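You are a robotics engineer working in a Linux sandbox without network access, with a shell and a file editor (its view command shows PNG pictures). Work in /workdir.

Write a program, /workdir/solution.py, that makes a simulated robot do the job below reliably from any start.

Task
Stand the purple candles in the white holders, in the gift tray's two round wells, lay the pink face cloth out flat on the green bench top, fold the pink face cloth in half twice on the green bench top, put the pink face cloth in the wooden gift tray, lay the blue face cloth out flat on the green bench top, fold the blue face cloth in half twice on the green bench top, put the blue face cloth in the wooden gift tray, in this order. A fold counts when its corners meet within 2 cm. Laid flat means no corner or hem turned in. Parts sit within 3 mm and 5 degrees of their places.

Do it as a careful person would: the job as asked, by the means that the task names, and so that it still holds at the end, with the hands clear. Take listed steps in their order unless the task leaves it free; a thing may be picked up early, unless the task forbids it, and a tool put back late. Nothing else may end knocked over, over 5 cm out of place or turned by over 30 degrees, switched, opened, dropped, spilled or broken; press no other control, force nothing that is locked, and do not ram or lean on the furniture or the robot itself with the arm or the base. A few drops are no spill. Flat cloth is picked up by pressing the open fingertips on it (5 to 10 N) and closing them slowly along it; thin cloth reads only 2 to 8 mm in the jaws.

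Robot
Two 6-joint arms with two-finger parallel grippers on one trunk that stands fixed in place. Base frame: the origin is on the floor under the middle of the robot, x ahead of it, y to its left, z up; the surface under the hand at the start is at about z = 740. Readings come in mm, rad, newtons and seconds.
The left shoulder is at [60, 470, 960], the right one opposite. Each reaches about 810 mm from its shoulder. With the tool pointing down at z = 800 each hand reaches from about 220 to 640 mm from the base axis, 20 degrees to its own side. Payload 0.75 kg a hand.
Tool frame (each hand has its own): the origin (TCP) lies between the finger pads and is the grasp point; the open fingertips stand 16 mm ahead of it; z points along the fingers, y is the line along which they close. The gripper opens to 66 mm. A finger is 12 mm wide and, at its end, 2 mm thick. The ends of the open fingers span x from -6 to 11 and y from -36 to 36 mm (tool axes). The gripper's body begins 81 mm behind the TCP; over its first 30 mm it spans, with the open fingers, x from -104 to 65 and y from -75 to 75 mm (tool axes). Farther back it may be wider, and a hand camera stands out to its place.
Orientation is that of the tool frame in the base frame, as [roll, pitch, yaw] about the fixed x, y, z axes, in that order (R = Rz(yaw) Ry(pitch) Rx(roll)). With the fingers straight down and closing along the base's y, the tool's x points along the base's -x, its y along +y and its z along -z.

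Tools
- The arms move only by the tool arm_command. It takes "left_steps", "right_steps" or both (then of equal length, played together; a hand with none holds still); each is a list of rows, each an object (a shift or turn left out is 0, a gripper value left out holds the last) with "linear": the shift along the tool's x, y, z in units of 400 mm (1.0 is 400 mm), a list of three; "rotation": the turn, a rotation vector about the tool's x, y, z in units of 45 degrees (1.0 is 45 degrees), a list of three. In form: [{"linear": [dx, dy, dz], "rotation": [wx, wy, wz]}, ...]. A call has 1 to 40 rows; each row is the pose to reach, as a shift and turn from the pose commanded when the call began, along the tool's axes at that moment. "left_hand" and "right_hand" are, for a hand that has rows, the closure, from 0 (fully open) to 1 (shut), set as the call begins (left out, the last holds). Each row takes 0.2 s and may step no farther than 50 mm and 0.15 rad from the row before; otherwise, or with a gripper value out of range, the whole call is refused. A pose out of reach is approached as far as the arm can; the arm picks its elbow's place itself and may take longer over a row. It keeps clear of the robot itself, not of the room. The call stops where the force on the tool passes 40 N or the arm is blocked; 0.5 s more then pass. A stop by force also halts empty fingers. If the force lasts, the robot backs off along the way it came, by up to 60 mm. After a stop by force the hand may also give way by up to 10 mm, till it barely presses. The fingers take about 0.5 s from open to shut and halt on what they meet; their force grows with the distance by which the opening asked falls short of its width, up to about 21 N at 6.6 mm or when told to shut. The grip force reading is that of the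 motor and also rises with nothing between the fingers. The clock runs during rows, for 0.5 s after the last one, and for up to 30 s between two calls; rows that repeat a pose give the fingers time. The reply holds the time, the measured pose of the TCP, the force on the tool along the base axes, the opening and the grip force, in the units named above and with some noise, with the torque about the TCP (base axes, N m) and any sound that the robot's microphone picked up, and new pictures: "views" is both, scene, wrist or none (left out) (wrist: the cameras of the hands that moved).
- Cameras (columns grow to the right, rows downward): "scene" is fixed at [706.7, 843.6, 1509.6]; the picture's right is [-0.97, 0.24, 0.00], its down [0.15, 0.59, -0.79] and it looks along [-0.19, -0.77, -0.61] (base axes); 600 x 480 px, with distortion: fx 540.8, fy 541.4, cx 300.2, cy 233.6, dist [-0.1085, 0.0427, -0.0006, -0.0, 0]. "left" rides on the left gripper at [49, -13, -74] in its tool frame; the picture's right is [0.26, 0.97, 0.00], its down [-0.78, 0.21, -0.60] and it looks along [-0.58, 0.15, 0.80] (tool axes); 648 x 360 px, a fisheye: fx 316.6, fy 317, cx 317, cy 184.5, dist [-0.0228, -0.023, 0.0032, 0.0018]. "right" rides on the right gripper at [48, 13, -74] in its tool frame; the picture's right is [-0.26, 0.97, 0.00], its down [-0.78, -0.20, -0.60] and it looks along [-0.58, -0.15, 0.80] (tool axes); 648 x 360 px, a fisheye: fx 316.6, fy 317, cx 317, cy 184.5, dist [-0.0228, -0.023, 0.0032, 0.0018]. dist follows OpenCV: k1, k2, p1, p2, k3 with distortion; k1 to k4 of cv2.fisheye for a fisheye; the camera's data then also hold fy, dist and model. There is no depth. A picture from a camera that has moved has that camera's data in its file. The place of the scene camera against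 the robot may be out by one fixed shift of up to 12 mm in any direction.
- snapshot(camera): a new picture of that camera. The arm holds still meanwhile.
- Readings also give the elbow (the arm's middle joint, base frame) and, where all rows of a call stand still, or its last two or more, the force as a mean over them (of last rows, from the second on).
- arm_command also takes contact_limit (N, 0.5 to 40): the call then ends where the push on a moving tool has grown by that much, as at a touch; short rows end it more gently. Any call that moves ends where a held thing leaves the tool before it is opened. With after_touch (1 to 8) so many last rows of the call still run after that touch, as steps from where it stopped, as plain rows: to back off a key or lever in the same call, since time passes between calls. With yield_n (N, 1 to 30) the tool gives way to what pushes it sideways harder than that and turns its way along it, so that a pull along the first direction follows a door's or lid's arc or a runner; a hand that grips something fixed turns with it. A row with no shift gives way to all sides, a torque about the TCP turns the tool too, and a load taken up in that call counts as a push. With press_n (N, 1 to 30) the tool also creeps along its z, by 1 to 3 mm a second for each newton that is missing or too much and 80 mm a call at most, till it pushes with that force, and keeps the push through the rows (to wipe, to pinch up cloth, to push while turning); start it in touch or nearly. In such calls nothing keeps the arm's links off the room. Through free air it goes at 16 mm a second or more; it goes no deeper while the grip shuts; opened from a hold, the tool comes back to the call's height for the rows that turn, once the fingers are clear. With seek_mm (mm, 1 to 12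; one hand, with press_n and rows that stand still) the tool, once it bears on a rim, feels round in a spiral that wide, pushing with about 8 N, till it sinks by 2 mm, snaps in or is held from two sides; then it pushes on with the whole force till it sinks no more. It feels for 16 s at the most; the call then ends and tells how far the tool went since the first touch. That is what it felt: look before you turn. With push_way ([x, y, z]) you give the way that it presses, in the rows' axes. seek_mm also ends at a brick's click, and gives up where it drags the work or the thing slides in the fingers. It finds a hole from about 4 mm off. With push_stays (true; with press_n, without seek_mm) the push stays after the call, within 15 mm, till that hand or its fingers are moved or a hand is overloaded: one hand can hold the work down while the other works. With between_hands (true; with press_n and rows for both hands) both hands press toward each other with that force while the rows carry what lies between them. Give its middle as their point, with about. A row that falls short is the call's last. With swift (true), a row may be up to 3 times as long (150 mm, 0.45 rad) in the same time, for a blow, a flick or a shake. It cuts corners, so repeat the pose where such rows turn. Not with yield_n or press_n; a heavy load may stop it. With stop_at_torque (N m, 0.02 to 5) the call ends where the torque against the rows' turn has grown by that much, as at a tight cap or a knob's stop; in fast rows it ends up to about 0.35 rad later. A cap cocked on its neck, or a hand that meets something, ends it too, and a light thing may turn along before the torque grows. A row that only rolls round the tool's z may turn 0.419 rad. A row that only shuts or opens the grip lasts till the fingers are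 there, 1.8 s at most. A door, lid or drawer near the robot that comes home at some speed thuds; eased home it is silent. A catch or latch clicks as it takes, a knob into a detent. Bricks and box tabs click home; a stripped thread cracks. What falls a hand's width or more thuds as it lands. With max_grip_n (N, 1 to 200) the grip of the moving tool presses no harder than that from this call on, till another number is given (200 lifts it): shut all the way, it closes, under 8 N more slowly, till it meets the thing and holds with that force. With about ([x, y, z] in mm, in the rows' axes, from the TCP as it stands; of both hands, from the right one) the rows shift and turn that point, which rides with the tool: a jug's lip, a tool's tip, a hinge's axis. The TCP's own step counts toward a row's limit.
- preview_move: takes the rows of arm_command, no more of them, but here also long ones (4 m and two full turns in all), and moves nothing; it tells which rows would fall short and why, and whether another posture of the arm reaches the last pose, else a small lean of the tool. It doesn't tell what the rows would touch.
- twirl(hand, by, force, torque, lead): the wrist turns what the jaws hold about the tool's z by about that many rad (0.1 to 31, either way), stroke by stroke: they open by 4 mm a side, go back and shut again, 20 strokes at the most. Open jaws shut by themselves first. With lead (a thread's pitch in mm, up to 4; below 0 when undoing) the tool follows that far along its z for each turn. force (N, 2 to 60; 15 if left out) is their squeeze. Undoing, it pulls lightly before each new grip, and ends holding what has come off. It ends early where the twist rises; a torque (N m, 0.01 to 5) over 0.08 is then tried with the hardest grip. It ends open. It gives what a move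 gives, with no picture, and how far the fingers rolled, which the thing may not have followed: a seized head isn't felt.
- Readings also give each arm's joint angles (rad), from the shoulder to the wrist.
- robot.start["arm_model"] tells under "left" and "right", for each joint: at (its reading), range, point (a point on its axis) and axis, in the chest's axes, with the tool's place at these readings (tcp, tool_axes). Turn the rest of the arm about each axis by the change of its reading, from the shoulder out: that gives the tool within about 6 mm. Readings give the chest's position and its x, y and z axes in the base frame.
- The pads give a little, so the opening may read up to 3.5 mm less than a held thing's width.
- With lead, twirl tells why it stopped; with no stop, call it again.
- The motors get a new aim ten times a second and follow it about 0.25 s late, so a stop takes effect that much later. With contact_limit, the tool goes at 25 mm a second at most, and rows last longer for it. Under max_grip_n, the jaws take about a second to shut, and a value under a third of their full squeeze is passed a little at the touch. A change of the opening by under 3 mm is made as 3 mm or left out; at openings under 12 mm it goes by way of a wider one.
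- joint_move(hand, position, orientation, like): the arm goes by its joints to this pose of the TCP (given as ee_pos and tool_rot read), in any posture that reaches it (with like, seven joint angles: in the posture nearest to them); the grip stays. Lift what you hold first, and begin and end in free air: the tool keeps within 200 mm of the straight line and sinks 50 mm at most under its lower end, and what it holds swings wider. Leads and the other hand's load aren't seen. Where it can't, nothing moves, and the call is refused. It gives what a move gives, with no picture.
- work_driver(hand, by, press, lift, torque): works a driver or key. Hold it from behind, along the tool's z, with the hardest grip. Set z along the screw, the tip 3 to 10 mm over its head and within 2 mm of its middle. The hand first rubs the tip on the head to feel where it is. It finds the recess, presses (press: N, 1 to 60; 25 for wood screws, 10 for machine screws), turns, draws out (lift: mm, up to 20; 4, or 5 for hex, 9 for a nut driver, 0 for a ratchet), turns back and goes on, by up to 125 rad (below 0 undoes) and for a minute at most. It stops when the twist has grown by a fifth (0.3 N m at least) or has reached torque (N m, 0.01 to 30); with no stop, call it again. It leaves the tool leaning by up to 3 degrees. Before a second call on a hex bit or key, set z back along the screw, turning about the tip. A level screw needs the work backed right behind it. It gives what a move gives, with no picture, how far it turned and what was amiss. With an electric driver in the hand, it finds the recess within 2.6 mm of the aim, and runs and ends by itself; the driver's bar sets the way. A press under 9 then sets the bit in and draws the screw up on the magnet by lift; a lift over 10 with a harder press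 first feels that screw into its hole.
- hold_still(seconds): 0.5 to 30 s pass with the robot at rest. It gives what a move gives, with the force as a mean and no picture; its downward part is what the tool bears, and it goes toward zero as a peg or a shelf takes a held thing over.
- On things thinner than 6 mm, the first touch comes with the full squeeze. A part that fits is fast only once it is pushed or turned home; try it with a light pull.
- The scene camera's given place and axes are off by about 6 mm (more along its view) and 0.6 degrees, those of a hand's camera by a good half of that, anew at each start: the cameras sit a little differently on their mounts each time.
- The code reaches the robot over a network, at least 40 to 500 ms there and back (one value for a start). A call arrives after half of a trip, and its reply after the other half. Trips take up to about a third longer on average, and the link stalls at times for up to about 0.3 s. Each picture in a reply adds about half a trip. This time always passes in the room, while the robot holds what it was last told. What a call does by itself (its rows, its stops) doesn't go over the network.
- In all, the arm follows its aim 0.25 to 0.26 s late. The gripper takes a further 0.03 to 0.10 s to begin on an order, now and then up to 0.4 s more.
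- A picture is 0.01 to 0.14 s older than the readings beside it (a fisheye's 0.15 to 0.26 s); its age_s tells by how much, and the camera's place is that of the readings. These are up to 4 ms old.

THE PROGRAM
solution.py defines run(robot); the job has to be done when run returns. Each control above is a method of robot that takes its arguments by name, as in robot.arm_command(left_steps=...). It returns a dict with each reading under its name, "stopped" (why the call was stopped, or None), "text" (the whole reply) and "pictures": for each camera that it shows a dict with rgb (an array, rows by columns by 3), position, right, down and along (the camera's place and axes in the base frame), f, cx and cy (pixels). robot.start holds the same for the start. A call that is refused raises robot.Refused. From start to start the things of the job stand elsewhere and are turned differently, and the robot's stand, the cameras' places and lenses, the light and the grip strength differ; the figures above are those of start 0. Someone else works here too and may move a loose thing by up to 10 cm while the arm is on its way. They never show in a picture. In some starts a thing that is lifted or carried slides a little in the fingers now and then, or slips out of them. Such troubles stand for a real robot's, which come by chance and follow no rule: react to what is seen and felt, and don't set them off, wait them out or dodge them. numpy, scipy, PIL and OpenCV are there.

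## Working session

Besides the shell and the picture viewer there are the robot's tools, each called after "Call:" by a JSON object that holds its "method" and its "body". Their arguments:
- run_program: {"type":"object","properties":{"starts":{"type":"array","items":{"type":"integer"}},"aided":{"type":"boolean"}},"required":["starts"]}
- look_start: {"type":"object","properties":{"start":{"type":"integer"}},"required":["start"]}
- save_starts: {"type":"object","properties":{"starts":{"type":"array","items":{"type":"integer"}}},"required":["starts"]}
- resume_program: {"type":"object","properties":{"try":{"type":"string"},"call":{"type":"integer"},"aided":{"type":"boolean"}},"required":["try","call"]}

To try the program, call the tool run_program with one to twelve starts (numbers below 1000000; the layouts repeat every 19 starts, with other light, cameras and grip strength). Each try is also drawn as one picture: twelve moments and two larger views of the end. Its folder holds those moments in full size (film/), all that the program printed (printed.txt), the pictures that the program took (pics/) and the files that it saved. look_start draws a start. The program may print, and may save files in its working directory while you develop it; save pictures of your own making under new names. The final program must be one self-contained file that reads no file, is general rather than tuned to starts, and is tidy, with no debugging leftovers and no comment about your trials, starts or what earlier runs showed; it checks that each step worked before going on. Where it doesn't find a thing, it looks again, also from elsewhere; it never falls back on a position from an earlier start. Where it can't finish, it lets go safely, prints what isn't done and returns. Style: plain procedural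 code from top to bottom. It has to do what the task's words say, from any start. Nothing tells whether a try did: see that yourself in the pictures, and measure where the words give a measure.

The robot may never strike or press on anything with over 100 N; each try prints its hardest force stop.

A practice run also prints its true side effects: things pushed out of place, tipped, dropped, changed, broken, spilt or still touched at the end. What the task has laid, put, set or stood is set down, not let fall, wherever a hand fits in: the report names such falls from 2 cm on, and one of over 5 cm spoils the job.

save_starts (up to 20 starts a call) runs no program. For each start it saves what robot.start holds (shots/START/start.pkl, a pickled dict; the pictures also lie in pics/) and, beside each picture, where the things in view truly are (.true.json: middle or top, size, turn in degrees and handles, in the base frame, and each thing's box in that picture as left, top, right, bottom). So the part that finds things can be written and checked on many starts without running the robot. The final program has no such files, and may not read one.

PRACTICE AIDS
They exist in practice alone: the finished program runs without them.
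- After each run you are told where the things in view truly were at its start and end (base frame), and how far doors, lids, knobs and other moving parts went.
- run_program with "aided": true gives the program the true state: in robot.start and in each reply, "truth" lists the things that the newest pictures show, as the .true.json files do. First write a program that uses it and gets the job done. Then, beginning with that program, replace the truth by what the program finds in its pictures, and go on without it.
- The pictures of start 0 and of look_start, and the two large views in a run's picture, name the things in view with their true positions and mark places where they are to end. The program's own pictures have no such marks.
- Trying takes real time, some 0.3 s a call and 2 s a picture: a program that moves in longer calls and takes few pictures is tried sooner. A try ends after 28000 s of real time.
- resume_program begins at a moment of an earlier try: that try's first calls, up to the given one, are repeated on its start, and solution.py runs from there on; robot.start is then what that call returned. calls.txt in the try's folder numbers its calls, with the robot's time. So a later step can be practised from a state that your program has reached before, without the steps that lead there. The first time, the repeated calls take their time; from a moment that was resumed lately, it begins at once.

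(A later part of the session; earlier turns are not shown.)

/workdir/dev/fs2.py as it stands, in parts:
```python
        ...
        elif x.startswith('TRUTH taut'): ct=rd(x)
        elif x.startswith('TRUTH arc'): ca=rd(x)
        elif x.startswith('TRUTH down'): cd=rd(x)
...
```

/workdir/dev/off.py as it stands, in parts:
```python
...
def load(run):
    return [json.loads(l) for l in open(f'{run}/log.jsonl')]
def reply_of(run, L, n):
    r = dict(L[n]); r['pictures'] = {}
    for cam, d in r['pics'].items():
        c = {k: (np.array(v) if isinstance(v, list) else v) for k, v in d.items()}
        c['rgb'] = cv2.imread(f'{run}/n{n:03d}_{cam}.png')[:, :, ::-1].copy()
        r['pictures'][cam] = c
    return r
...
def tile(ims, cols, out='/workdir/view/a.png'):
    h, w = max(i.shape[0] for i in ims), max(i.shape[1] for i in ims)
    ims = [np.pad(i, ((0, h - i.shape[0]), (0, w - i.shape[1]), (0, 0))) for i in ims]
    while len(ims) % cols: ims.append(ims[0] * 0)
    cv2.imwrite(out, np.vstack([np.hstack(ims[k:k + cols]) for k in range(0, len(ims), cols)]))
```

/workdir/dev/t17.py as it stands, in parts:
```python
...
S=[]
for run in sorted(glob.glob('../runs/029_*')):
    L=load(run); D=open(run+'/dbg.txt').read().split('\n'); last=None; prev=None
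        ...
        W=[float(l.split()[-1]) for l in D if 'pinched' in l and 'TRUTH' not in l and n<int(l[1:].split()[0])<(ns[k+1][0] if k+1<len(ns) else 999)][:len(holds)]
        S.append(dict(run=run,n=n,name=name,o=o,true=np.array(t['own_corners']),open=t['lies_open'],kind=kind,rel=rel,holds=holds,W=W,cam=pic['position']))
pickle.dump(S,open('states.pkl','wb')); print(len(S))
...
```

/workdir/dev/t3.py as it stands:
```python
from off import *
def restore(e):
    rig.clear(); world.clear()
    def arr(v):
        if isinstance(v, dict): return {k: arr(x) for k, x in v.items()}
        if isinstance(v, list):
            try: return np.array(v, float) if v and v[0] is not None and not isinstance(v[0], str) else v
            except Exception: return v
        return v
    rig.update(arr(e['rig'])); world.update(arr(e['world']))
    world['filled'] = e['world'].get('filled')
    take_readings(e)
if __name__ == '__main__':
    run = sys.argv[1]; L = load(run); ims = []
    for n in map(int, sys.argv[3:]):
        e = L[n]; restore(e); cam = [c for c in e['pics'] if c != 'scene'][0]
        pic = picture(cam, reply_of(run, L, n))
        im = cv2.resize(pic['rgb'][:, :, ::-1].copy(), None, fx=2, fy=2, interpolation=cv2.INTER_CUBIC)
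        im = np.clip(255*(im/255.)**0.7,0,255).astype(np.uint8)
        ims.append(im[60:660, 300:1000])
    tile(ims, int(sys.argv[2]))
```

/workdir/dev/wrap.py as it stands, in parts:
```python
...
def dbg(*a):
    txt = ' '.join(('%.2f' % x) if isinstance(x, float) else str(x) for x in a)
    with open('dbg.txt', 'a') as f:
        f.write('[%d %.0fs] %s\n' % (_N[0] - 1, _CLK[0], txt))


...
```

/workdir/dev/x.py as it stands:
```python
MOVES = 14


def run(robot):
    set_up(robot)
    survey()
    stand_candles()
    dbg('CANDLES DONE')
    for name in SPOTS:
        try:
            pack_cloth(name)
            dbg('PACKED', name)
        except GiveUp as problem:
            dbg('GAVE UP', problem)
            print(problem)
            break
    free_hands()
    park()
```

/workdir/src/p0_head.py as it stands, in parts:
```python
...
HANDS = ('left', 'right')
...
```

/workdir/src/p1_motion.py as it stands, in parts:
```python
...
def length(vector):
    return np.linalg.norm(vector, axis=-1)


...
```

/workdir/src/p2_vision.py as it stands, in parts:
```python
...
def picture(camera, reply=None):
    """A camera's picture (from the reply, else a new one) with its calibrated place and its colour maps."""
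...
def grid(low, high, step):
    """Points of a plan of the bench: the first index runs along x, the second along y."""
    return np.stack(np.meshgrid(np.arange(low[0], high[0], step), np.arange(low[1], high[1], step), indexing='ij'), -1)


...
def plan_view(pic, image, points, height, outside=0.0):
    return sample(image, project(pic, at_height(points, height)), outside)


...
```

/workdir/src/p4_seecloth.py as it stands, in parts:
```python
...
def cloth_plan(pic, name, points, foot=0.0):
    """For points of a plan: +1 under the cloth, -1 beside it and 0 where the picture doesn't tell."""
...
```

```bash
cd /workdir; for r in runs/026* runs/027*; do echo "== $r"; cut -c1-170 $r/dbg.txt | grep -v quiet | head -30; done; sed -n 235,262p dev/p5_midlift.bak
```

```text
== runs/026_start2
[2 316s] --- [(-12.0, 0.14, 44.0)] 7.00
[5 321s] pressed z -1.1 W 44.60 tip [332.9 175.  742. ] bottom [-39.9   9.    9. ] top [-33.9   6.   16. ] tail [ -29.9 -247.     4. ] [ -21.9 -243.    12. ]
[6 324s] shut W 9.20 tip [331.7 172.3 743. ] bottom [-34.7   6.7  10. ] top [-27.7  10.7  20. ] tail [ -36.7 -228.3    3. ] [ -28.7 -225.3   11. ]
[7 325s] taut W 7.50 tip [332.4 198.9 760.6] bottom [-34.4   5.1   7.4] top [-28.4  11.1  20.4] tail [ -49.4 -226.9  -14.6] [ -40.4 -224.9   -6.6]
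[8 328s] up W 4.70 tip [332.8 111.1 828. ] bottom [-36.8   5.9  -0. ] top [-31.8 -15.1  22. ] tail [ -49.8 -137.1  -82. ] [ -40.8 -135.1  -74. ]
[11 333s] free W 30.30 tip [331.2 244.6 813.1] bottom [-34.2  -8.6 -70.1] top [-28.2  -7.6 -54.1] tail [ -49.2 -259.6  -67.1] [ -40.2 -257.6  -59.1]
[12 335s] --- [(-8.0, 0.17, 40.0), (4.0, 0.25, 28.0), (13.0, 0.4, 19.0), (19.0, 0.65, 13.0)] 6.00
[15 341s] pressed z -0.7 W 40.00 tip [339.2 220.  742.8] bottom [-41.2  15.    0.2] top [-35.2  16.   17.2] tail [ -57.2 -235.     3.2] [ -48.2 -233.    11.2]
[19 352s] shut W 6.90 tip [339.4 210.6 744.1] bottom [-31.4  30.4   1.9] top [-32.4  23.4  24.9] tail [ -58.4 -221.6    1.9] [ -49.4 -218.6    9.9]
[20 354s] taut W 6.10 tip [334.3 233.8 756.6] bottom [-32.3  25.2   9.4] top [-33.3   8.2  31.4] tail [ -56.3 -221.8  -10.6] [ -47.3 -218.8   -2.6]
[21 356s] up W 6.00 tip [340.3 150.9 827.4] bottom [-39.3   8.1  18.6] top [-36.3 -13.9  25.6] tail [ -62.3 -138.9  -81.4] [ -53.3 -135.9  -73.4]
[24 362s] free W 30.20 tip [340.6 283.  813.7] bottom [-36.6  -6.  -70.7] top [-33.6  -5.  -57.7] tail [ -66.6 -259.   -67.7] [ -57.6 -256.   -59.7]
[25 364s] --- [(-10.0, 0.12, 54.0)] 7.00
[28 369s] pressed z -0.6 W 54.10 tip [341.3 257.4 742.6] bottom [-37.3  19.6   0.4] top [-33.3  20.6  13.4] tail [ -67.3 -233.4    3.4] [ -58.3 -230.4   11.4]
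[29 371s] shut W 6.20 tip [340.5 254.4 744.1] bottom [-25.5  22.6  16.9] top [-29.5  14.6  21.9] tail [ -69.5 -211.4    1.9] [ -60.5 -207.4    9.9]
[30 373s] taut W 5.20 tip [343.1 282.1 761.8] bottom [-29.1  22.9  12.2] top [-30.1  16.9  16.2] tail [ -71.1 -205.1  -15.8] [ -62.1 -201.1   -7.8]
[31 375s] up W 4.70 tip [339.7 194.7 827.4] bottom [-36.7   7.3  15.6] top [-33.7   2.3  17.6] tail [ -67.7 -117.7  -81.4] [ -58.7 -113.7  -73.4]
[34 380s] free W 29.60 tip [344.1 327.5 814.1] bottom [-40.1   1.5 -71.1] top [-32.1   4.5 -63.1] tail [ -71.1 -250.5  -68.1] [ -62.1 -246.5  -60.1]
[35 382s] --- [(-10.0, 0.25, 36.0), (2.0, 0.4, 25.0), (10.0, 0.7, 18.0)] 5.00
[38 388s] pressed z 0.2 W 35.40 tip [344.1 314.7 744.6] bottom [-41.1  13.3  -1.6] top [-33.1  17.3   4.4] tail [ -71.1 -237.7    1.4] [ -62.1 -233.7    9.4]
[41 393s] shut W 8.70 tip [344.2 306.3 746.3] bottom [-39.2  23.7  -3.3] top [-29.2  22.7   2.7] tail [ -72.2 -226.3   -0.3] [ -62.2 -220.3    7.7]
[42 395s] taut W 9.10 tip [344.3 329.  763.8] bottom [-41.3  17.    5.2] top [-30.3  17.   12.2] tail [ -72.3 -229.   -17.8] [ -63.3 -222.    -9.8]
[43 397s] up W 9.20 tip [347.5 250.5 827.2] bottom [-44.5   6.5   8.8] top [-33.5   2.5  17.8] tail [ -75.5 -150.5  -81.2] [ -66.5 -143.5  -73.2]
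[46 403s] free W 29.60 tip [344.3 380.8 813.1] bottom [-44.3 -20.8 -70.1] top [-34.3 -13.8 -66.1] tail [ -73.3 -274.8  -67.1] [ -64.3 -265.8  -59.1]
== runs/027_start2
[2 286s] TRUTH folds 0 pink 545,-62,3 287,-75,6 280,182,12 530,192,10 sides [258, 257, 250, 254] spread 361 open 1.00 top 12
[2 286s] SHAPE 0 [258.5 259.7] misfit 9 area 1.01 [415.6  57.1]
[7 306s] pinched left [410.  148.7 756.3  -1.5   0.   -0.2] z 7.4 [ 2.8 -2.1  7.4] W 6.90
[7 306s] pinched right [414.2 -36.6 756.3   1.6  -0.    0.2] z 2.8 [1.2 2.2 2.7] W 7.50
[7 306s] across 57.11
[9 312s] fold 1 W [6.6, 6.8]
[12 321s] TRUTH folds 1 pink 440,-62,3 418,-68,3 409,190,3 426,192,8 sides [23, 258, 17, 254] spread 260 open 0.54 top 21
[12 321s] SHAPE 1 [138.7 258.4] misfit 12 area 0.53 [374.1  56.5]
[21 339s] scooped left z 1.9 depth 29.6 W 3.60 lean 0.20
[22 342s] TRUTH dragged pink 428,66,3 407,61,3 406,319,3 424,320,12 sides [22, 258, 18, 254] spread 259 open 0.53 top 25
[22 342s] tail [375.6  63. ] inset 49.1 scene error [-10.  -1.] gather 19.9 W 3.50 tip [375.4 301.6 748.1]
[24 348s] fold 2 at [378.2  84.4 763.8] [ 1.9  0.5 -1.2] W 3.00 edge [362.6  62.4]
[27 356s] TRUTH folds 2 pink 428,65,3 406,61,3 408,89,22 426,67,13 sides [22, 28, 28, 3] spread 31 open 0.28 top 39
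[27 356s] SHAPE 2 [145.4 133.2] misfit 10 area 0.28 [363.1 122.5]
[27 356s] tray [126] [ 500.7 -192.7   -0. ] -1.12 -0.10
[36 375s] scooped right z -1.7 depth 35.2 W 8.20 lean 0.15
[37 376s] TRUTH lifted pink 430,69,12 405,72,12 408,81,34 428,68,25 sides [25, 9, 24, 2] spread 25 open 0.26 top 41
[38 382s] over tray W 7.80
[38 382s] TRUTH over pink 683,-167,169 658,-164,169 663,-148,191 683,-162,187 sides [25, 17, 24, 5] spread 27 open 0.14 top 191
[42 393s] TRUTH folds 3 pink 689,-244,8 670,-251,9 669,-235,34 685,-250,14 sides [20, 16, 22, 7] spread 21 open 0.27 top 45
[42 393s] in tray [138.5 146.2] misfit 22 [14.3 -8.1]
def fold_once(name, shape):
    """Lift the cloth by its middle line with both hands and lay it down doubled; False if that went wrong."""
    holds = near_corners(shape)
    if close_in(name, holds) is None:
        return False
    for hold in holds.values():
        hold['place'] = hold['place'] + (shape['sides'][0] / 2 - 5.0) * shape['axes'][0]
    if not pinch(pinch_poses(holds), 52.0):
        return False
    spacing = length(tip_of(rig['left']['pose']) - tip_of(rig['right']['pose']))

    def station(x, height, roll, across):
        return {hand: reaching(hand, at_height([x, across + SIDE[hand] * spacing / 2], height), -SIDE[hand] * np.pi / 2,
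                               np.array([roll, -SIDE[hand] * 0.22])) for hand in HANDS}

    way = [(520.0, 135.0, 0.1), (470.0, 102.0, 0.15), (418.0, 70.0, 0.25), (370.0, 40.0, 0.35), (328.0, 20.0, 0.35)]
    across = next((y for y in np.arange(shape['middle'][1], 130.0, 10.0)
                   if all(can_take(*entry) for step in way for entry in station(*step, y).items())), 130.0)
    dbg('across', across)
    if not (carry([{hand: raised(hand, 138.0) for hand in HANDS}, station(*way[0], across)], speed=130.0, rest=2)
            and carry([station(*step, across) for step in way[1:]], speed=120.0)):
        return False
    dbg('fold 1 W', [rig[h]['width'] for h in HANDS])
    stay(HANDS, 2, grip=30.0)
    move({hand: [shifted(backed(rig[hand]['pose'], 35.0), UP * height) for height in (0.0, 30.0)] for hand in HANDS}, speed=120.0)
    return True
```

```bash
cd /workdir; grep -v quiet runs/029_start14/dbg.txt | cut -c1-190 | sed -n 1,200p | grep -n -B6 -A8 -m2 SHORT | cut -c1-190 | head -40; grep -h SHORT runs/029_*/dbg.txt | sed 's/.*(row [0-9]*: //; s/; short.*//' | sort | uniq -c; python3 - <<'E'
import pickle
d=pickle.load(open('/workdir/shots/0/start.pkl','rb')); print(d['arm_model']['right'])
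E
```

```text
38-[54 121s] seated holder 18 [ 0.7  0.6 -0. ] [-0.2  1.4 -1.4]
39-[55 123s] seated holder 61 [-0.8 -0.8  0. ] [-2.1 -1.2  0.9]
40-[56 126s] tray [124] [ 495.  -288.4    0. ] 0.43 0.94
41-[56 126s] parts [('candle', array([501.3, -27.1])), ('candle', array([273.3,  42.9]))]
42-[56 126s] stand candle 0 right [273.3  42.9] 1.18 0.00
43-[58 133s] pick right candle expected [273.3  42.9] seen [310.3  87.9] [308.   88.5 794.9] 66
44:[59 135s] SHORT right  row 2 (row 2: joint 2 at its end (1 is at the shoulder); short by 4.0 mm and 0.0 rad)
45-[59 135s] pick right candle expected [308.   88.5] seen [311.   85.5] [311.3  88.3 795.7] 52
46:[60 136s] SHORT right  row 1 (row 1: joint 2 at its end (1 is at the shoulder); short by 22.0 mm and 0.0 rad)
47-[60 136s] pick right candle expected [311.3  88.3] seen [307.3  84.3] [307.6  87.6 795.3] 56
48-[61 138s] SHORT right  row 1 (row 1: joint 2 at its end (1 is at the shoulder); short by 10.0 mm and 0.0 rad)
49-[61 138s] tray [128] [ 495.  -288.3    0. ] 0.44 0.76
50-[61 138s] parts [('candle', array([501.3, -27.1])), ('candle', array([307.3,  90.9]))]
51-[61 138s] stand candle 0 left [307.3  90.9] -0.99 0.25
52-[62 142s] SHORT left h row 10 (row 10: the arm would meet the other arm; short by 12.0 mm and 0.035 rad)
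53-[63 143s] SHORT left h row 1 (row 1: the arm would meet the other arm; short by 23.0 mm and 0.052 rad)
54-[63 143s] pick left candle expected [307.3  90.9] seen [310.3  88.9] [309.7  86.6 797.7] 58
      6 joint 2 at its end (1 is at the shoulder)
      5 the arm can't take that pose from this posture
      9 the arm is stretched
     59 the arm would meet the other arm
      1 the arm would meet the robot's body
{'at': [0.92817, 0.38485, 0.0, 1.19782, -0.00035, 1.57603, 0.9231], 'range': [[-3.05433, 3.05433], [-1.81514, 1.22173], [0.0, 0.0], [0.03491, 3.10669], [-3.05433, 3.05433], [-1.8326, 2.19911], [-3.05433, 3.05433]], 'point': [[60.0, -470.0, -48.0], [60.0, -470.0, 0.0], [60.0, -470.0, 0.0], [160.6, -335.7, 255.7], [280.4, -175.6, 253.3], [340.4, -95.5, 252.1], [339.3, -97.0, 147.4]], 'axis': [[0.0, 0.0, 1.0], [-0.8005, 0.5994, 0.0], [0.0, 0.0, 0.0], [-0.8005, 0.5994, 0.0], [0.5993, 0.8004, -0.0119], [-0.8005, 0.5993, -0.0003], [-0.0101, -0.0139, -0.9999]], 'slides': [False, False, False, False, False, False, False], 'tcp': [338.4, -98.3, 52.4], 'tool_axes': [[-0.9999, -0.0041, 0.0093], [-0.0043, 0.9999, -0.0139], [-0.0093, -0.0139, -0.9999]]}
```

```bash
cd /workdir; python3 - <<'E'
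import json,glob
for r in sorted(glob.glob('runs/029_*')):
    L=[json.loads(l) for l in open(r+'/log.jsonl')]; k=0
    for n,e in enumerate(L):
        for key in e:
            if 'out of reach' in key and 'other arm' not in e[key]:
                h=key.split()[0]; k+=1
                if k<4: print(r[8:],n,h,e[key][:5],e[key][-28:],[round(v) for v in e[h+'_ee_pos']],e[h+'_joint angles'],e['kw'].get(h+'_steps'))
E
```

```text
_start0 134 left row 1 short by 7.0 mm and 0.0 rad) [429, -10, 895] [0.941, 1.1, 0.0, 0.304, -0.077, 1.665, 0.459] 17
_start0 152 left row 1 ort by 0.0 mm and 0.052 rad) [311, 69, 767] [0.993, 0.623, 0.0, 1.698, 0.073, 0.668, -0.628] 2
_start0 196 left row 1 rt by 17.0 mm and 0.017 rad) [624, 291, 918] [0.33, 1.089, 0.0, 0.243, -0.07, 1.775, 0.834] 15
_start11 266 left row 1 short by 9.0 mm and 0.0 rad) [456, 38, 902] [0.85, 1.11, 0.0, 0.251, -0.061, 1.794, 0.293] 17
_start11 291 left row 3 rt by 11.0 mm and 0.017 rad) [483, 8, 813] [0.846, 1.239, 0.0, 0.298, -0.052, 1.484, 0.176] 5
_start12 176 right row 1 ort by 0.0 mm and 0.052 rad) [304, -128, 774] [0.913, 0.463, 0.0, 2.005, 0.194, 0.449, -0.833] 2
_start12 202 left row 2 short by 4.0 mm and 0.0 rad) [256, -125, 817] [1.445, 0.942, 0.0, 1.061, -0.853, 0.927, 1.41] 6
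_start14 59 right row 2 short by 4.0 mm and 0.0 rad) [299, 77, 845] [1.164, 1.201, 0.0, 0.264, -0.014, 1.691, 0.012] 5
_start14 60 right row 1 hort by 22.0 mm and 0.0 rad) [299, 78, 846] [1.164, 1.215, 0.0, 0.234, -0.014, 1.703, 0.01] 3
_start14 61 right row 1 hort by 10.0 mm and 0.0 rad) [298, 75, 847] [1.164, 1.218, 0.0, 0.222, -0.016, 1.728, 0.003] 17
_start4 222 right row 1 ort by 0.0 mm and 0.052 rad) [341, 46, 765] [1.014, 0.831, 0.0, 1.356, 0.325, 0.56, -0.796] 2
_start4 244 right row 1 ort by 0.0 mm and 0.052 rad) [303, -45, 772] [1.031, 0.651, 0.0, 1.618, 0.073, 0.719, -0.613] 2
_start5 203 left row 1 ort by 9.0 mm and 0.017 rad) [419, 1, 894] [0.913, 1.122, 0.0, 0.255, 0.01, 1.766, 0.211] 17
_start7 167 left row 2 short by 8.0 mm and 0.0 rad) [596, 137, 836] [0.579, 1.225, 0.0, 0.251, -0.077, 1.518, -0.073] 5
_start8 143 right row 1 hort by 0.0 mm and 0.07 rad) [308, -39, 769] [1.019, 0.67, 0.0, 1.597, 0.115, 0.705, -0.717] 2
_start8 194 left row 1 rt by 12.0 mm and 0.035 rad) [446, 10, 909] [0.853, 1.07, 0.0, 0.311, 0.056, 1.693, 2.539] 19
```

```bash
cd /workdir; python3 - <<'E'
import json,glob
for r in sorted(glob.glob('runs/029_*')):
    L=[json.loads(l) for l in open(r+'/log.jsonl')]
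    for n,e in enumerate(L):
        if 'left the tool' in (e.get('stopped') or ''):
            h='left' if 'left hand' in e['stopped'] else 'right'
            f=lambda e:'z%d W%.1f F%.0f'%(e[h+'_ee_pos'][2]-740,e[h+'_width'],e[h+'_grip_force'])
            top=lambda e:[int(t['top_z']-740) for t in e.get('truth') or [] if 'face' in t['name']]
            print(r[8:],n,h,e['stopped'][:7],'|',f(L[n-1]),top(L[n-1]),'->',f(e),top(e),'->',f(L[n+1]) if n+1<len(L) else '',top(L[n+1]))
E
grep -h "CARRY FAILED" runs/029_*/dbg.txt
```

```text
_start0 241 right stopped | z15 W2.1 F21 [45, 35] -> z78 W0.0 F16 [45, 90] -> z78 W39.9 F0 [45, 90]
_start15 44 right stopped | z55 W48.0 F32 [59, 59] -> z127 W0.0 F23 [59, 59] -> z262 W0.0 F22 [59, 59]
_start5 208 left stopped | z20 W3.8 F33 [40, 69] -> z104 W0.0 F26 [40, 69] -> z104 W50.0 F0 [40, 69]
_start6 161 left stopped | z20 W23.2 F4 [23, 65] -> z20 W15.7 F1 [28, 65] -> z19 W8.1 F9 [31, 65]
_start7 143 left stopped | z19 W21.2 F3 [21, 59] -> z20 W16.6 F0 [24, 59] -> z18 W8.3 F10 [26, 59]
_start7 181 left stopped | z17 W2.2 F31 [38, 38] -> z114 W0.0 F25 [38, 39] -> z114 W49.7 F0 [38, 39]
_start7 190 left stopped | z17 W2.2 F31 [38, 38] -> z133 W0.0 F23 [38, 38] -> z132 W50.0 F0 [38, 38]
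_start9 218 left stopped | z396 W2.4 F21 [374, 64] -> z26 W0.0 F14 [41, 64] -> z26 W50.4 F0 [41, 64]
_start9 239 left stopped | z299 W2.0 F21 [275, 64] -> z210 W0.0 F17 [189, 64] -> z211 W40.0 F0 [189, 64]
_start9 243 right stopped | z207 W2.2 F21 [189, 64] -> z385 W0.0 F17 [52, 64] -> z384 W49.4 F0 [52, 64]
[204 454s] CARRY FAILED False [3.0]
[241 556s] CARRY FAILED False [2.7, 0.0]
[263 495s] CARRY FAILED True [2.4, 0.7]
[208 464s] CARRY FAILED False [0.0]
[181 378s] CARRY FAILED False [0.0]
[190 401s] CARRY FAILED False [0.0]
[200 428s] CARRY FAILED True [2.2, 0.7]
[220 468s] CARRY FAILED True [2.2, 0.8]
[218 441s] CARRY FAILED True [0.0]
[239 497s] CARRY FAILED False [0.0, 2.2]
[243 508s] CARRY FAILED True [0.0]
```

```bash
cd /workdir/dev; cat > t19.py <<'E'
from t3 import *
import re
ims=[]
for run in sorted(glob.glob('../runs/029_*')):
    L=load(run); D=open(run+'/dbg.txt').read().split('\n')
    for l in D:
        if 'goals' in l and len(ims)<24:
            n=int(l[1:].split()[0]); G=[np.array([float(v) for v in a.split(',')]) for a in re.findall(r'\(\[([-\d., ]+)\]\)',l)]
            name=[x.split()[4] for x in D if x.startswith(f'[{n} ') and 'TRUTH arc' in x][0]
            restore(L[n]); T=np.array([t['own_corners'] for t in L[n]['truth'] if t['name'].startswith(name+' face')][0])
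            for h,g in zip(HANDS,G):
                pic=picture(h,reply_of(run,L,n)); c=T[length(T[:,:2]-g).argmin()] if 0 else min(T,key=lambda p:length(p[:2]-g)+3*(p[2]-740)); low=c[:2]-[50,60]; P=grid(low,low+[170,120],0.6)
                im=plan_view(pic,pic['rgb'][:,:,::-1].astype(np.float32),P,3.0).astype(np.uint8); pl=cloth_plan(pic,name,P)
                im[pl==0]//=2
                for cn in cv2.findContours((pl>0).astype(np.uint8),cv2.RETR_LIST,cv2.CHAIN_APPROX_NONE)[0]: cv2.polylines(im,[cn],True,(255,255,255),1)
                f=lambda p:(int((p[1]-low[1])/.6),int((p[0]-low[0])/.6)); cv2.circle(im,f(g),4,(0,255,255),1); cv2.circle(im,f(c),4,(0,0,255),1); cv2.putText(im,f'{run[-3:]} {n}{h[0]}',(2,12),0,.45,(0,255,255)); ims.append(im)
tile(ims,8)
E
python3 t19.py
```

```text
(no output)
```

View /workdir/view/a.png

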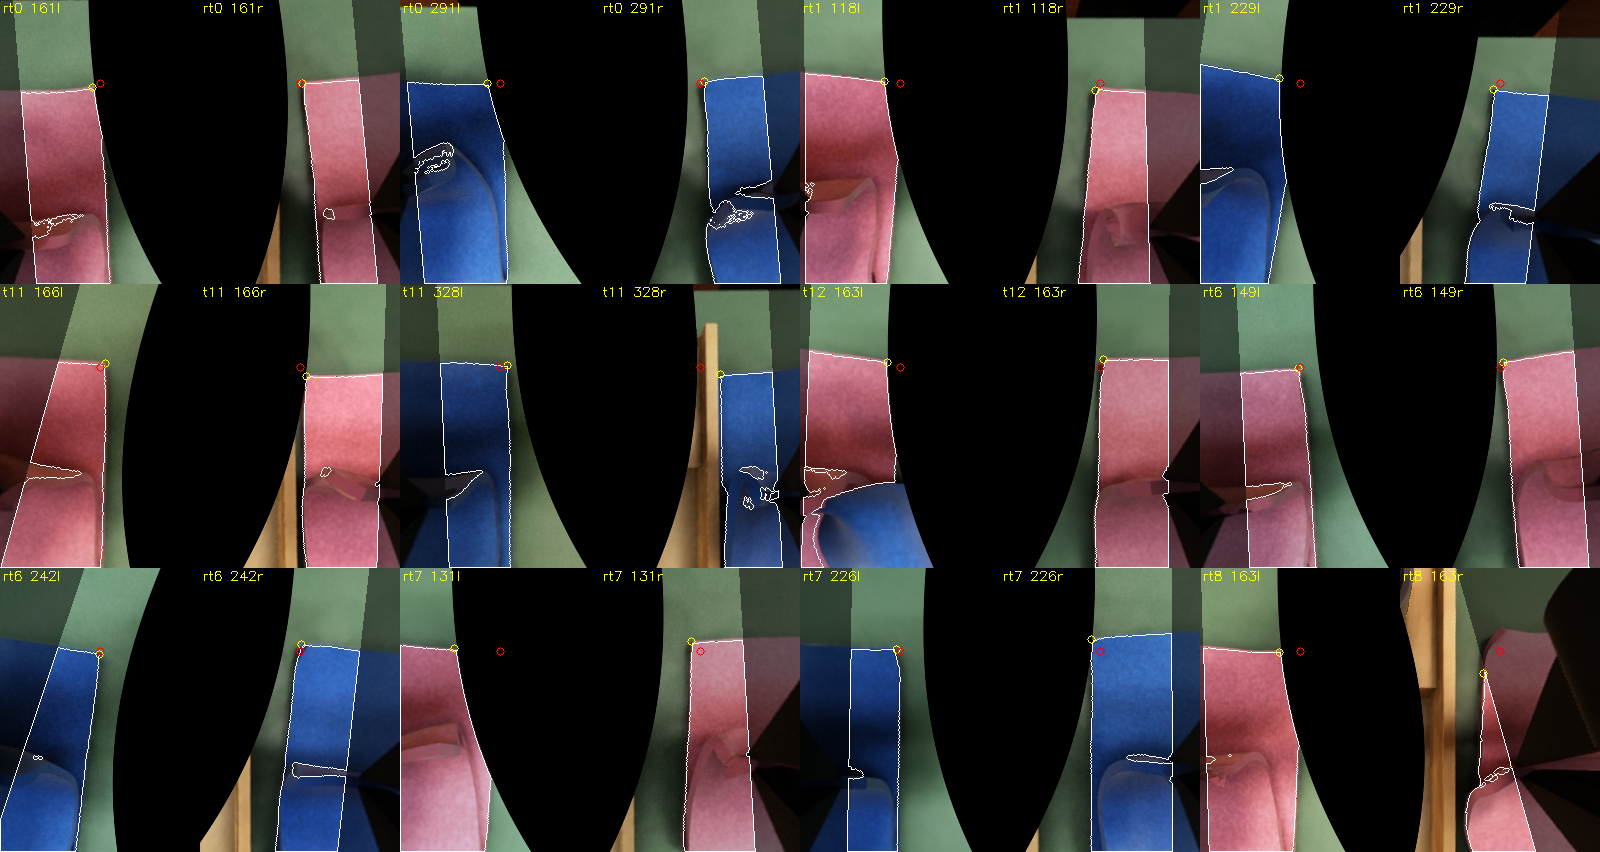

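```bash
cd /workdir && wc -l src/*.py dev/x.py dev/wrap.py && cat build.sh && cat src/p0_head.py src/p1_motion.py
```

```text
   51 src/p0_head.py
  236 src/p1_motion.py
  306 src/p2_vision.py
  334 src/p3_parts.py
  126 src/p4_seecloth.py
  419 src/p5_cloth.py
   18 dev/x.py
   93 dev/wrap.py
 1583 total
#!/bin/bash
# usage: build.sh experiment.py [run call]   (dev build with logging)
cd /workdir; cat src/p*.py $1 dev/wrap.py > solution.py
if [ -n "$2" ]; then python3 - "$2" "$3" >> solution.py <<'PY'
import sys, json, pickle
run, n = 'runs/' + sys.argv[1], int(sys.argv[2])
L = [json.loads(l) for l in open(run + '/log.jsonl')]
e = [x for x in L[:n + 1] if 'rig' in x][-1]
s = int(run.split('start')[1].split('_')[0])
model = e['rig']['left'].get('model') and {h: e['rig'][h]['model'] for h in ('left', 'right')} or pickle.load(open(f'shots/{s % 19}/start.pkl', 'rb'))['arm_model']
print('STATE = ' + repr({'rig': e['rig'], 'world': e['world'], 'model': model}))
PY
fi
python3 -m py_compile solution.py && date
"""Pack the gift tray: stand the candles in their holders in the wells, then flatten, fold and pack both face cloths.

Lengths are in mm and angles in rad. A pose is [x, y, z, yaw, lean_x, lean_y]: the TCP, the turn about the vertical
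(0: the fingers close along y and the camera looks along x) and the lean of the fingers away from straight down.
"""
import itertools

import cv2
import numpy as np
from scipy.ndimage import maximum_filter1d
from scipy.optimize import least_squares
from scipy.spatial.transform import Rotation

HANDS = ('left', 'right')
SIDE = {'left': 1.0, 'right': -1.0}
TABLE = 740.0
UP = np.array([0.0, 0.0, 1.0])
FINGERTIP = np.array([3.0, 0.0, 16.0])   # middle between the fingertips, tool frame
OPEN = 66.0
WRIST_TO_TCP = 200.0
PLAY = np.array([3.3, 11.5, 0.0, 8.0, 3.0, 3.5, 3.0]) / 1000   # how far a joint's aim must lead it against friction
ARM, REACH = 605.0, 587.0                # shoulder to wrist: stretched out, and with a reserve
LOWEST_UPPER_ARM = 0.19
STAND_FRONT = 170.0
HULL = np.array([[x, y * sign, z] for sign in (-1, 1) for x, y, z in   # outermost points of a hand, tool frame
                 [(85, 25, -85), (80, 25, -115), (-104, 25, -90), (0, 75, -85), (35, 35, -200), (-35, 35, -200)]], float)

TRAY_HALF = np.array([200.0, 90.0])      # tray frame: x from the wells' end to the far end, z from the bench top
TRAY_WALL, TRAY_HEIGHT, TRAY_FLOOR = 7.0, 34.0, 5.0
BLOCK_END, BLOCK_HEIGHT = -130.0, 24.0
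WELLS, WELL_RADIUS = np.array([[-165.2, -41.6], [-165.2, 41.6]]), 25.3
PARTS = {'holder': {'radius': 24.3, 'height': 48.0, 'grip': 25.0},
         'candle': {'radius': 19.3, 'height': 62.0, 'grip': 21.0}}
HOLDER_BORE, HOLDER_FLOOR = 20.3, 5.0

CLOTH, LAYER = 257.0, 5.5                # a face cloth's side and thickness
SPOTS = {'pink': 106.0, 'blue': -40.0}   # where along the tray each cloth is to lie
FAR_LOOK, NEAR_LOOK = (115.0, 0.0, 40), (45.0, 15.0, 16)   # distance back, distance past the place, how far to search
MOVES = 20                               # the most moves spent on one cloth

HUES = {'pink': (-14, 30, 0.10), 'purple': (38, 85, 0.20), 'blue': (105, 165, 0.16),
        'green': (180, 255, 0.13), 'wood': (-85, -38, 0.12)}

rig = {}      # the robot and, for each hand, its readings and its calibration
world = {}    # what has been found on the bench


class GiveUp(Exception):
    """A step could not be finished."""


# ---------------------------------------------------------------- geometry

def turn(vector):
    return Rotation.from_rotvec(vector).as_matrix()


def rotation_vector(matrix):
    return Rotation.from_matrix(matrix).as_rotvec()


def heading(angle):
    return np.array([np.cos(angle), np.sin(angle)])


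def bearing(vector):
    return np.arctan2(vector[1], vector[0])


def wrap(angle):
    return (angle + np.pi) % (2 * np.pi) - np.pi


def length(vector):
    return np.linalg.norm(vector, axis=-1)


def unit(vector):
    return vector / (np.linalg.norm(vector, axis=-1, keepdims=True) + 1e-9)


def turned(vector, angle):
    return turn(UP * angle)[:2, :2] @ vector


def leaning(lean):
    return turn([lean[1], -lean[0], 0.0])


def tool_axes(pose):
    return leaning(pose[4:]) @ turn(UP * pose[3]) @ np.diag([-1.0, 1.0, -1.0])


def yaw_and_lean(axes):
    lean = unit(axes[:2, 2]) * np.arccos(np.clip(-axes[2, 2], -1.0, 1.0))
    return bearing(-(leaning(-lean) @ axes)[:, 0]), lean


def wrist_offset(hand, position, axes):
    return position - WRIST_TO_TCP * axes[:, 2] - rig[hand]['shoulder']


def arm_plane(hand, position, axes):
    return turn(UP * bearing(wrist_offset(hand, position, axes)))


def as_read(hand, pose):
    """The position and axes that the readings show when the hand truly has this pose."""
    position, axes = pose[:3] - rig[hand]['shift'], tool_axes(pose)
    return position, turn(-arm_plane(hand, position, axes) @ rig[hand]['tilt']) @ axes


def in_reach(hand, pose):
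    wrist = wrist_offset(hand, *as_read(hand, pose))
    upper_arm = np.arcsin(wrist[2] / length(wrist)) + np.arccos(min(1.0, length(wrist) / ARM))
    return length(wrist) <= REACH and upper_arm >= LOWEST_UPPER_ARM


def arm_bearing(hand, xy):
    return bearing(xy[:2] - rig[hand]['shoulder'][:2])


def pose_at(hand, tip, yaw, lean=(0.0, 0.0)):
    """The pose with the fingertips at tip; the yaw is taken within the wrist's range."""
    middle = arm_bearing(hand, np.asarray(tip, float))
    pose = np.r_[tip, middle + wrap(yaw - middle), lean]
    pose[:3] -= tool_axes(pose) @ FINGERTIP
    return pose


def rolled_pose(hand, tip, yaw, lean, roll):
    """A pose that leans forward about the closing line, and is then rolled (a lean vector) as a whole."""
    return pose_at(hand, tip, *yaw_and_lean(leaning(roll) @ tool_axes(np.r_[tip, yaw, lean * heading(yaw)])))


def reaching(hand, tip, yaw, lean=(0.0, 0.0)):
    """The pose at this lean, or leaning as much farther away from the shoulder as the reach needs."""
    outward = heading(arm_bearing(hand, np.asarray(tip, float)))
    for angle in np.arange(0.0, 1.2, 0.035):
        pose = pose_at(hand, tip, yaw, lean + angle * outward)
        if in_reach(hand, pose):
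            break
    return pose


def tip_of(pose):
    return pose[:3] + tool_axes(pose) @ FINGERTIP


def shifted(pose, shift):
    return pose + np.r_[shift, 0.0, 0.0, 0.0]


def backed(pose, distance):
    return shifted(pose, -distance * tool_axes(pose)[:, 2])


# ---------------------------------------------------------------- readings and moves

def update_pose(hand):
    """Turn a hand's readings into its true pose, by its calibration."""
    arm = rig[hand]
    axes = turn(arm_plane(hand, arm['read_at'], arm['read_axes']) @ arm['tilt']) @ arm['read_axes']
    yaw, lean = yaw_and_lean(axes)
    middle = arm_bearing(hand, arm['read_at'])
    arm['axes'] = axes
    arm['pose'] = np.r_[arm['read_at'] + arm['shift'], middle + wrap(yaw - middle), lean]


def take_readings(reply):
    for hand in HANDS:
        if hand + '_ee_pos' in reply:
            arm = rig[hand]
            arm['read_at'] = np.array(reply[hand + '_ee_pos'], float)
            arm['read_axes'] = Rotation.from_euler('xyz', reply[hand + '_tool_rot']).as_matrix()
            arm['angles'], arm['width'] = np.array(reply[hand + '_joint angles']), reply[hand + '_width']
            update_pose(hand)
    return reply


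def set_up(robot):
    rig.clear()
    world.clear()
    rig.update(robot=robot, scene_shift=np.zeros(3))
    for hand in HANDS:
        model = robot.start['arm_model'][hand]
        rig[hand] = {'model': model, 'shoulder': np.add(robot.start['chest position'], model['point'][1]),
                     'tilt': np.zeros(3), 'shift': np.zeros(3), 'mount': np.zeros(3), 'lead': np.zeros(7)}
    take_readings(robot.hold_still(seconds=0.5))
    for hand in HANDS:
        rig[hand]['sent_axes'] = rig[hand]['read_axes']


def jacobian(hand, angles):
    """The TCP's shift and turn for a turn of each joint."""
    model = rig[hand]['model']
    points, axes = np.array(model['point'] + [model['tcp']], float), np.array(model['axis'], float)
    for joint, change in enumerate(angles - model['at']):
        rotation = turn(axes[joint] * change)
        points[joint:] = points[joint] + (points[joint:] - points[joint]) @ rotation.T
        axes[joint:] = axes[joint:] @ rotation.T
    return np.vstack([np.cross(axes, points[-1] - points[:-1]).T, axes.T])


def rows_through(hand, poses):
    """The rows that take the hand through true poses, with the aims leading the joints the way they turn."""
    arm, rows = rig[hand], []
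    angles, lead, wanted, sent = arm['angles'], arm['lead'], arm['lead'], arm['sent_axes']
    weight = np.array([1.0, 1.0, 1.0, 200.0, 200.0, 200.0])
    for before, pose in zip([arm['pose']] + poses, poses):
        rates = jacobian(hand, angles)
        step = np.r_[pose[:3] - before[:3], rotation_vector(tool_axes(pose) @ tool_axes(before).T)]
        change = np.linalg.lstsq(rates * weight[:, None], step * weight, rcond=0.02)[0]
        angles, wanted = angles + change, np.clip(wanted + 8.0 * change, -PLAY, PLAY)
        lead = lead + np.clip(wanted - lead, -PLAY, PLAY)
        extra = rates @ (lead - arm['lead'])
        position, axes = as_read(hand, pose)
        axes = turn(extra[3:]) @ axes
        rows.append({'linear': (sent.T @ (position + extra[:3] - arm['read_at']) / 400.0).tolist(),
                     'rotation': (rotation_vector(sent.T @ axes @ arm['read_axes'].T @ sent) / (np.pi / 4)).tolist()})
    arm['lead'] = lead
    return rows


def send(rows, grip, options):
    """One arm_command; grip is the opening, for all hands that have rows or by hand."""
    for hand in rows:
        options[hand + '_steps'] = rows[hand]
        opening = grip.get(hand) if isinstance(grip, dict) else grip
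        if opening is not None:
            options[hand + '_hand'] = float(np.clip(1.0 - opening / OPEN, 0.0, 1.0))
    reply = take_readings(rig['robot'].arm_command(**options))
    for hand in rows:
        arm = rig[hand]
        arm['sent_axes'] = arm['sent_axes'] @ turn(np.array(rows[hand][-1]['rotation']) * np.pi / 4)
        if 'measured' in (reply['stopped'] or '') or length(rotation_vector(arm['sent_axes'].T @ arm['read_axes'])) > 0.12:
            arm['sent_axes'], arm['lead'] = arm['read_axes'], np.zeros(7)
    return reply


def move(paths, speed=190.0, grip=None, rest=0, views=None, **options):
    """Move hands together through lists of poses of equal length; speed (mm/s) may be given for each leg."""
    hands = list(paths)
    legs = np.array([[rig[hand]['pose']] + list(paths[hand]) for hand in hands]).transpose(1, 0, 2)
    speeds = np.broadcast_to(speed, len(legs) - 1)
    steps = []
    for start, end, leg_speed in zip(legs, legs[1:], speeds):
        swing = np.abs(end[:, 3] - start[:, 3]) + length(end[:, 4:] - start[:, 4:])
        count = int(np.ceil(max(length(end[:, :3] - start[:, :3]).max() / (0.2 * leg_speed), swing.max() / 0.12, 1)))
        steps += [start + (end - start) * k / count for k in range(1, count + 1)]
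    steps += [steps[-1]] * max(rest, 2 - len(steps))
    for first in range(0, len(steps), 40):
        part = steps[first:first + 40]
        rows = {hand: rows_through(hand, [step[k] for step in part]) for k, hand in enumerate(hands)}
        last = {'views': views} if views and first + 40 >= len(steps) else {}
        reply = send(rows, grip, {**options, **last})
        if reply['stopped']:
            break
    return reply


def go(hand, *poses, **options):
    return move({hand: poses}, **options)


def stay(hands, rows=2, grip=None, **options):
    """Keep the commanded poses while the fingers move or the tool presses."""
    still = [{'linear': [0.0, 0.0, 0.0], 'rotation': [0.0, 0.0, 0.0]}] * rows
    return send({hand: still for hand in hands}, grip, options)


def raised(hand, height):
    """The hand's present pose with the fingertips at least this high over the bench."""
    pose = rig[hand]['pose']
    return shifted(pose, UP * max(0.0, TABLE + height - tip_of(pose)[2]))


def parking_pose(hand):
    return pose_at(hand, np.r_[rig[hand]['shoulder'][:2] + [185.0, -20.0 * SIDE[hand]], TABLE + 250.0], 0.0)


def park(hands=HANDS, views=None):
    """Lift the hands and take them out of the scene camera's way."""
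    hands = [hand for hand in hands if length(rig[hand]['pose'][:3] - parking_pose(hand)[:3]) > 30.0] or hands[:1]
    return move({hand: [raised(hand, 130.0), parking_pose(hand)] for hand in hands}, views=views)
```

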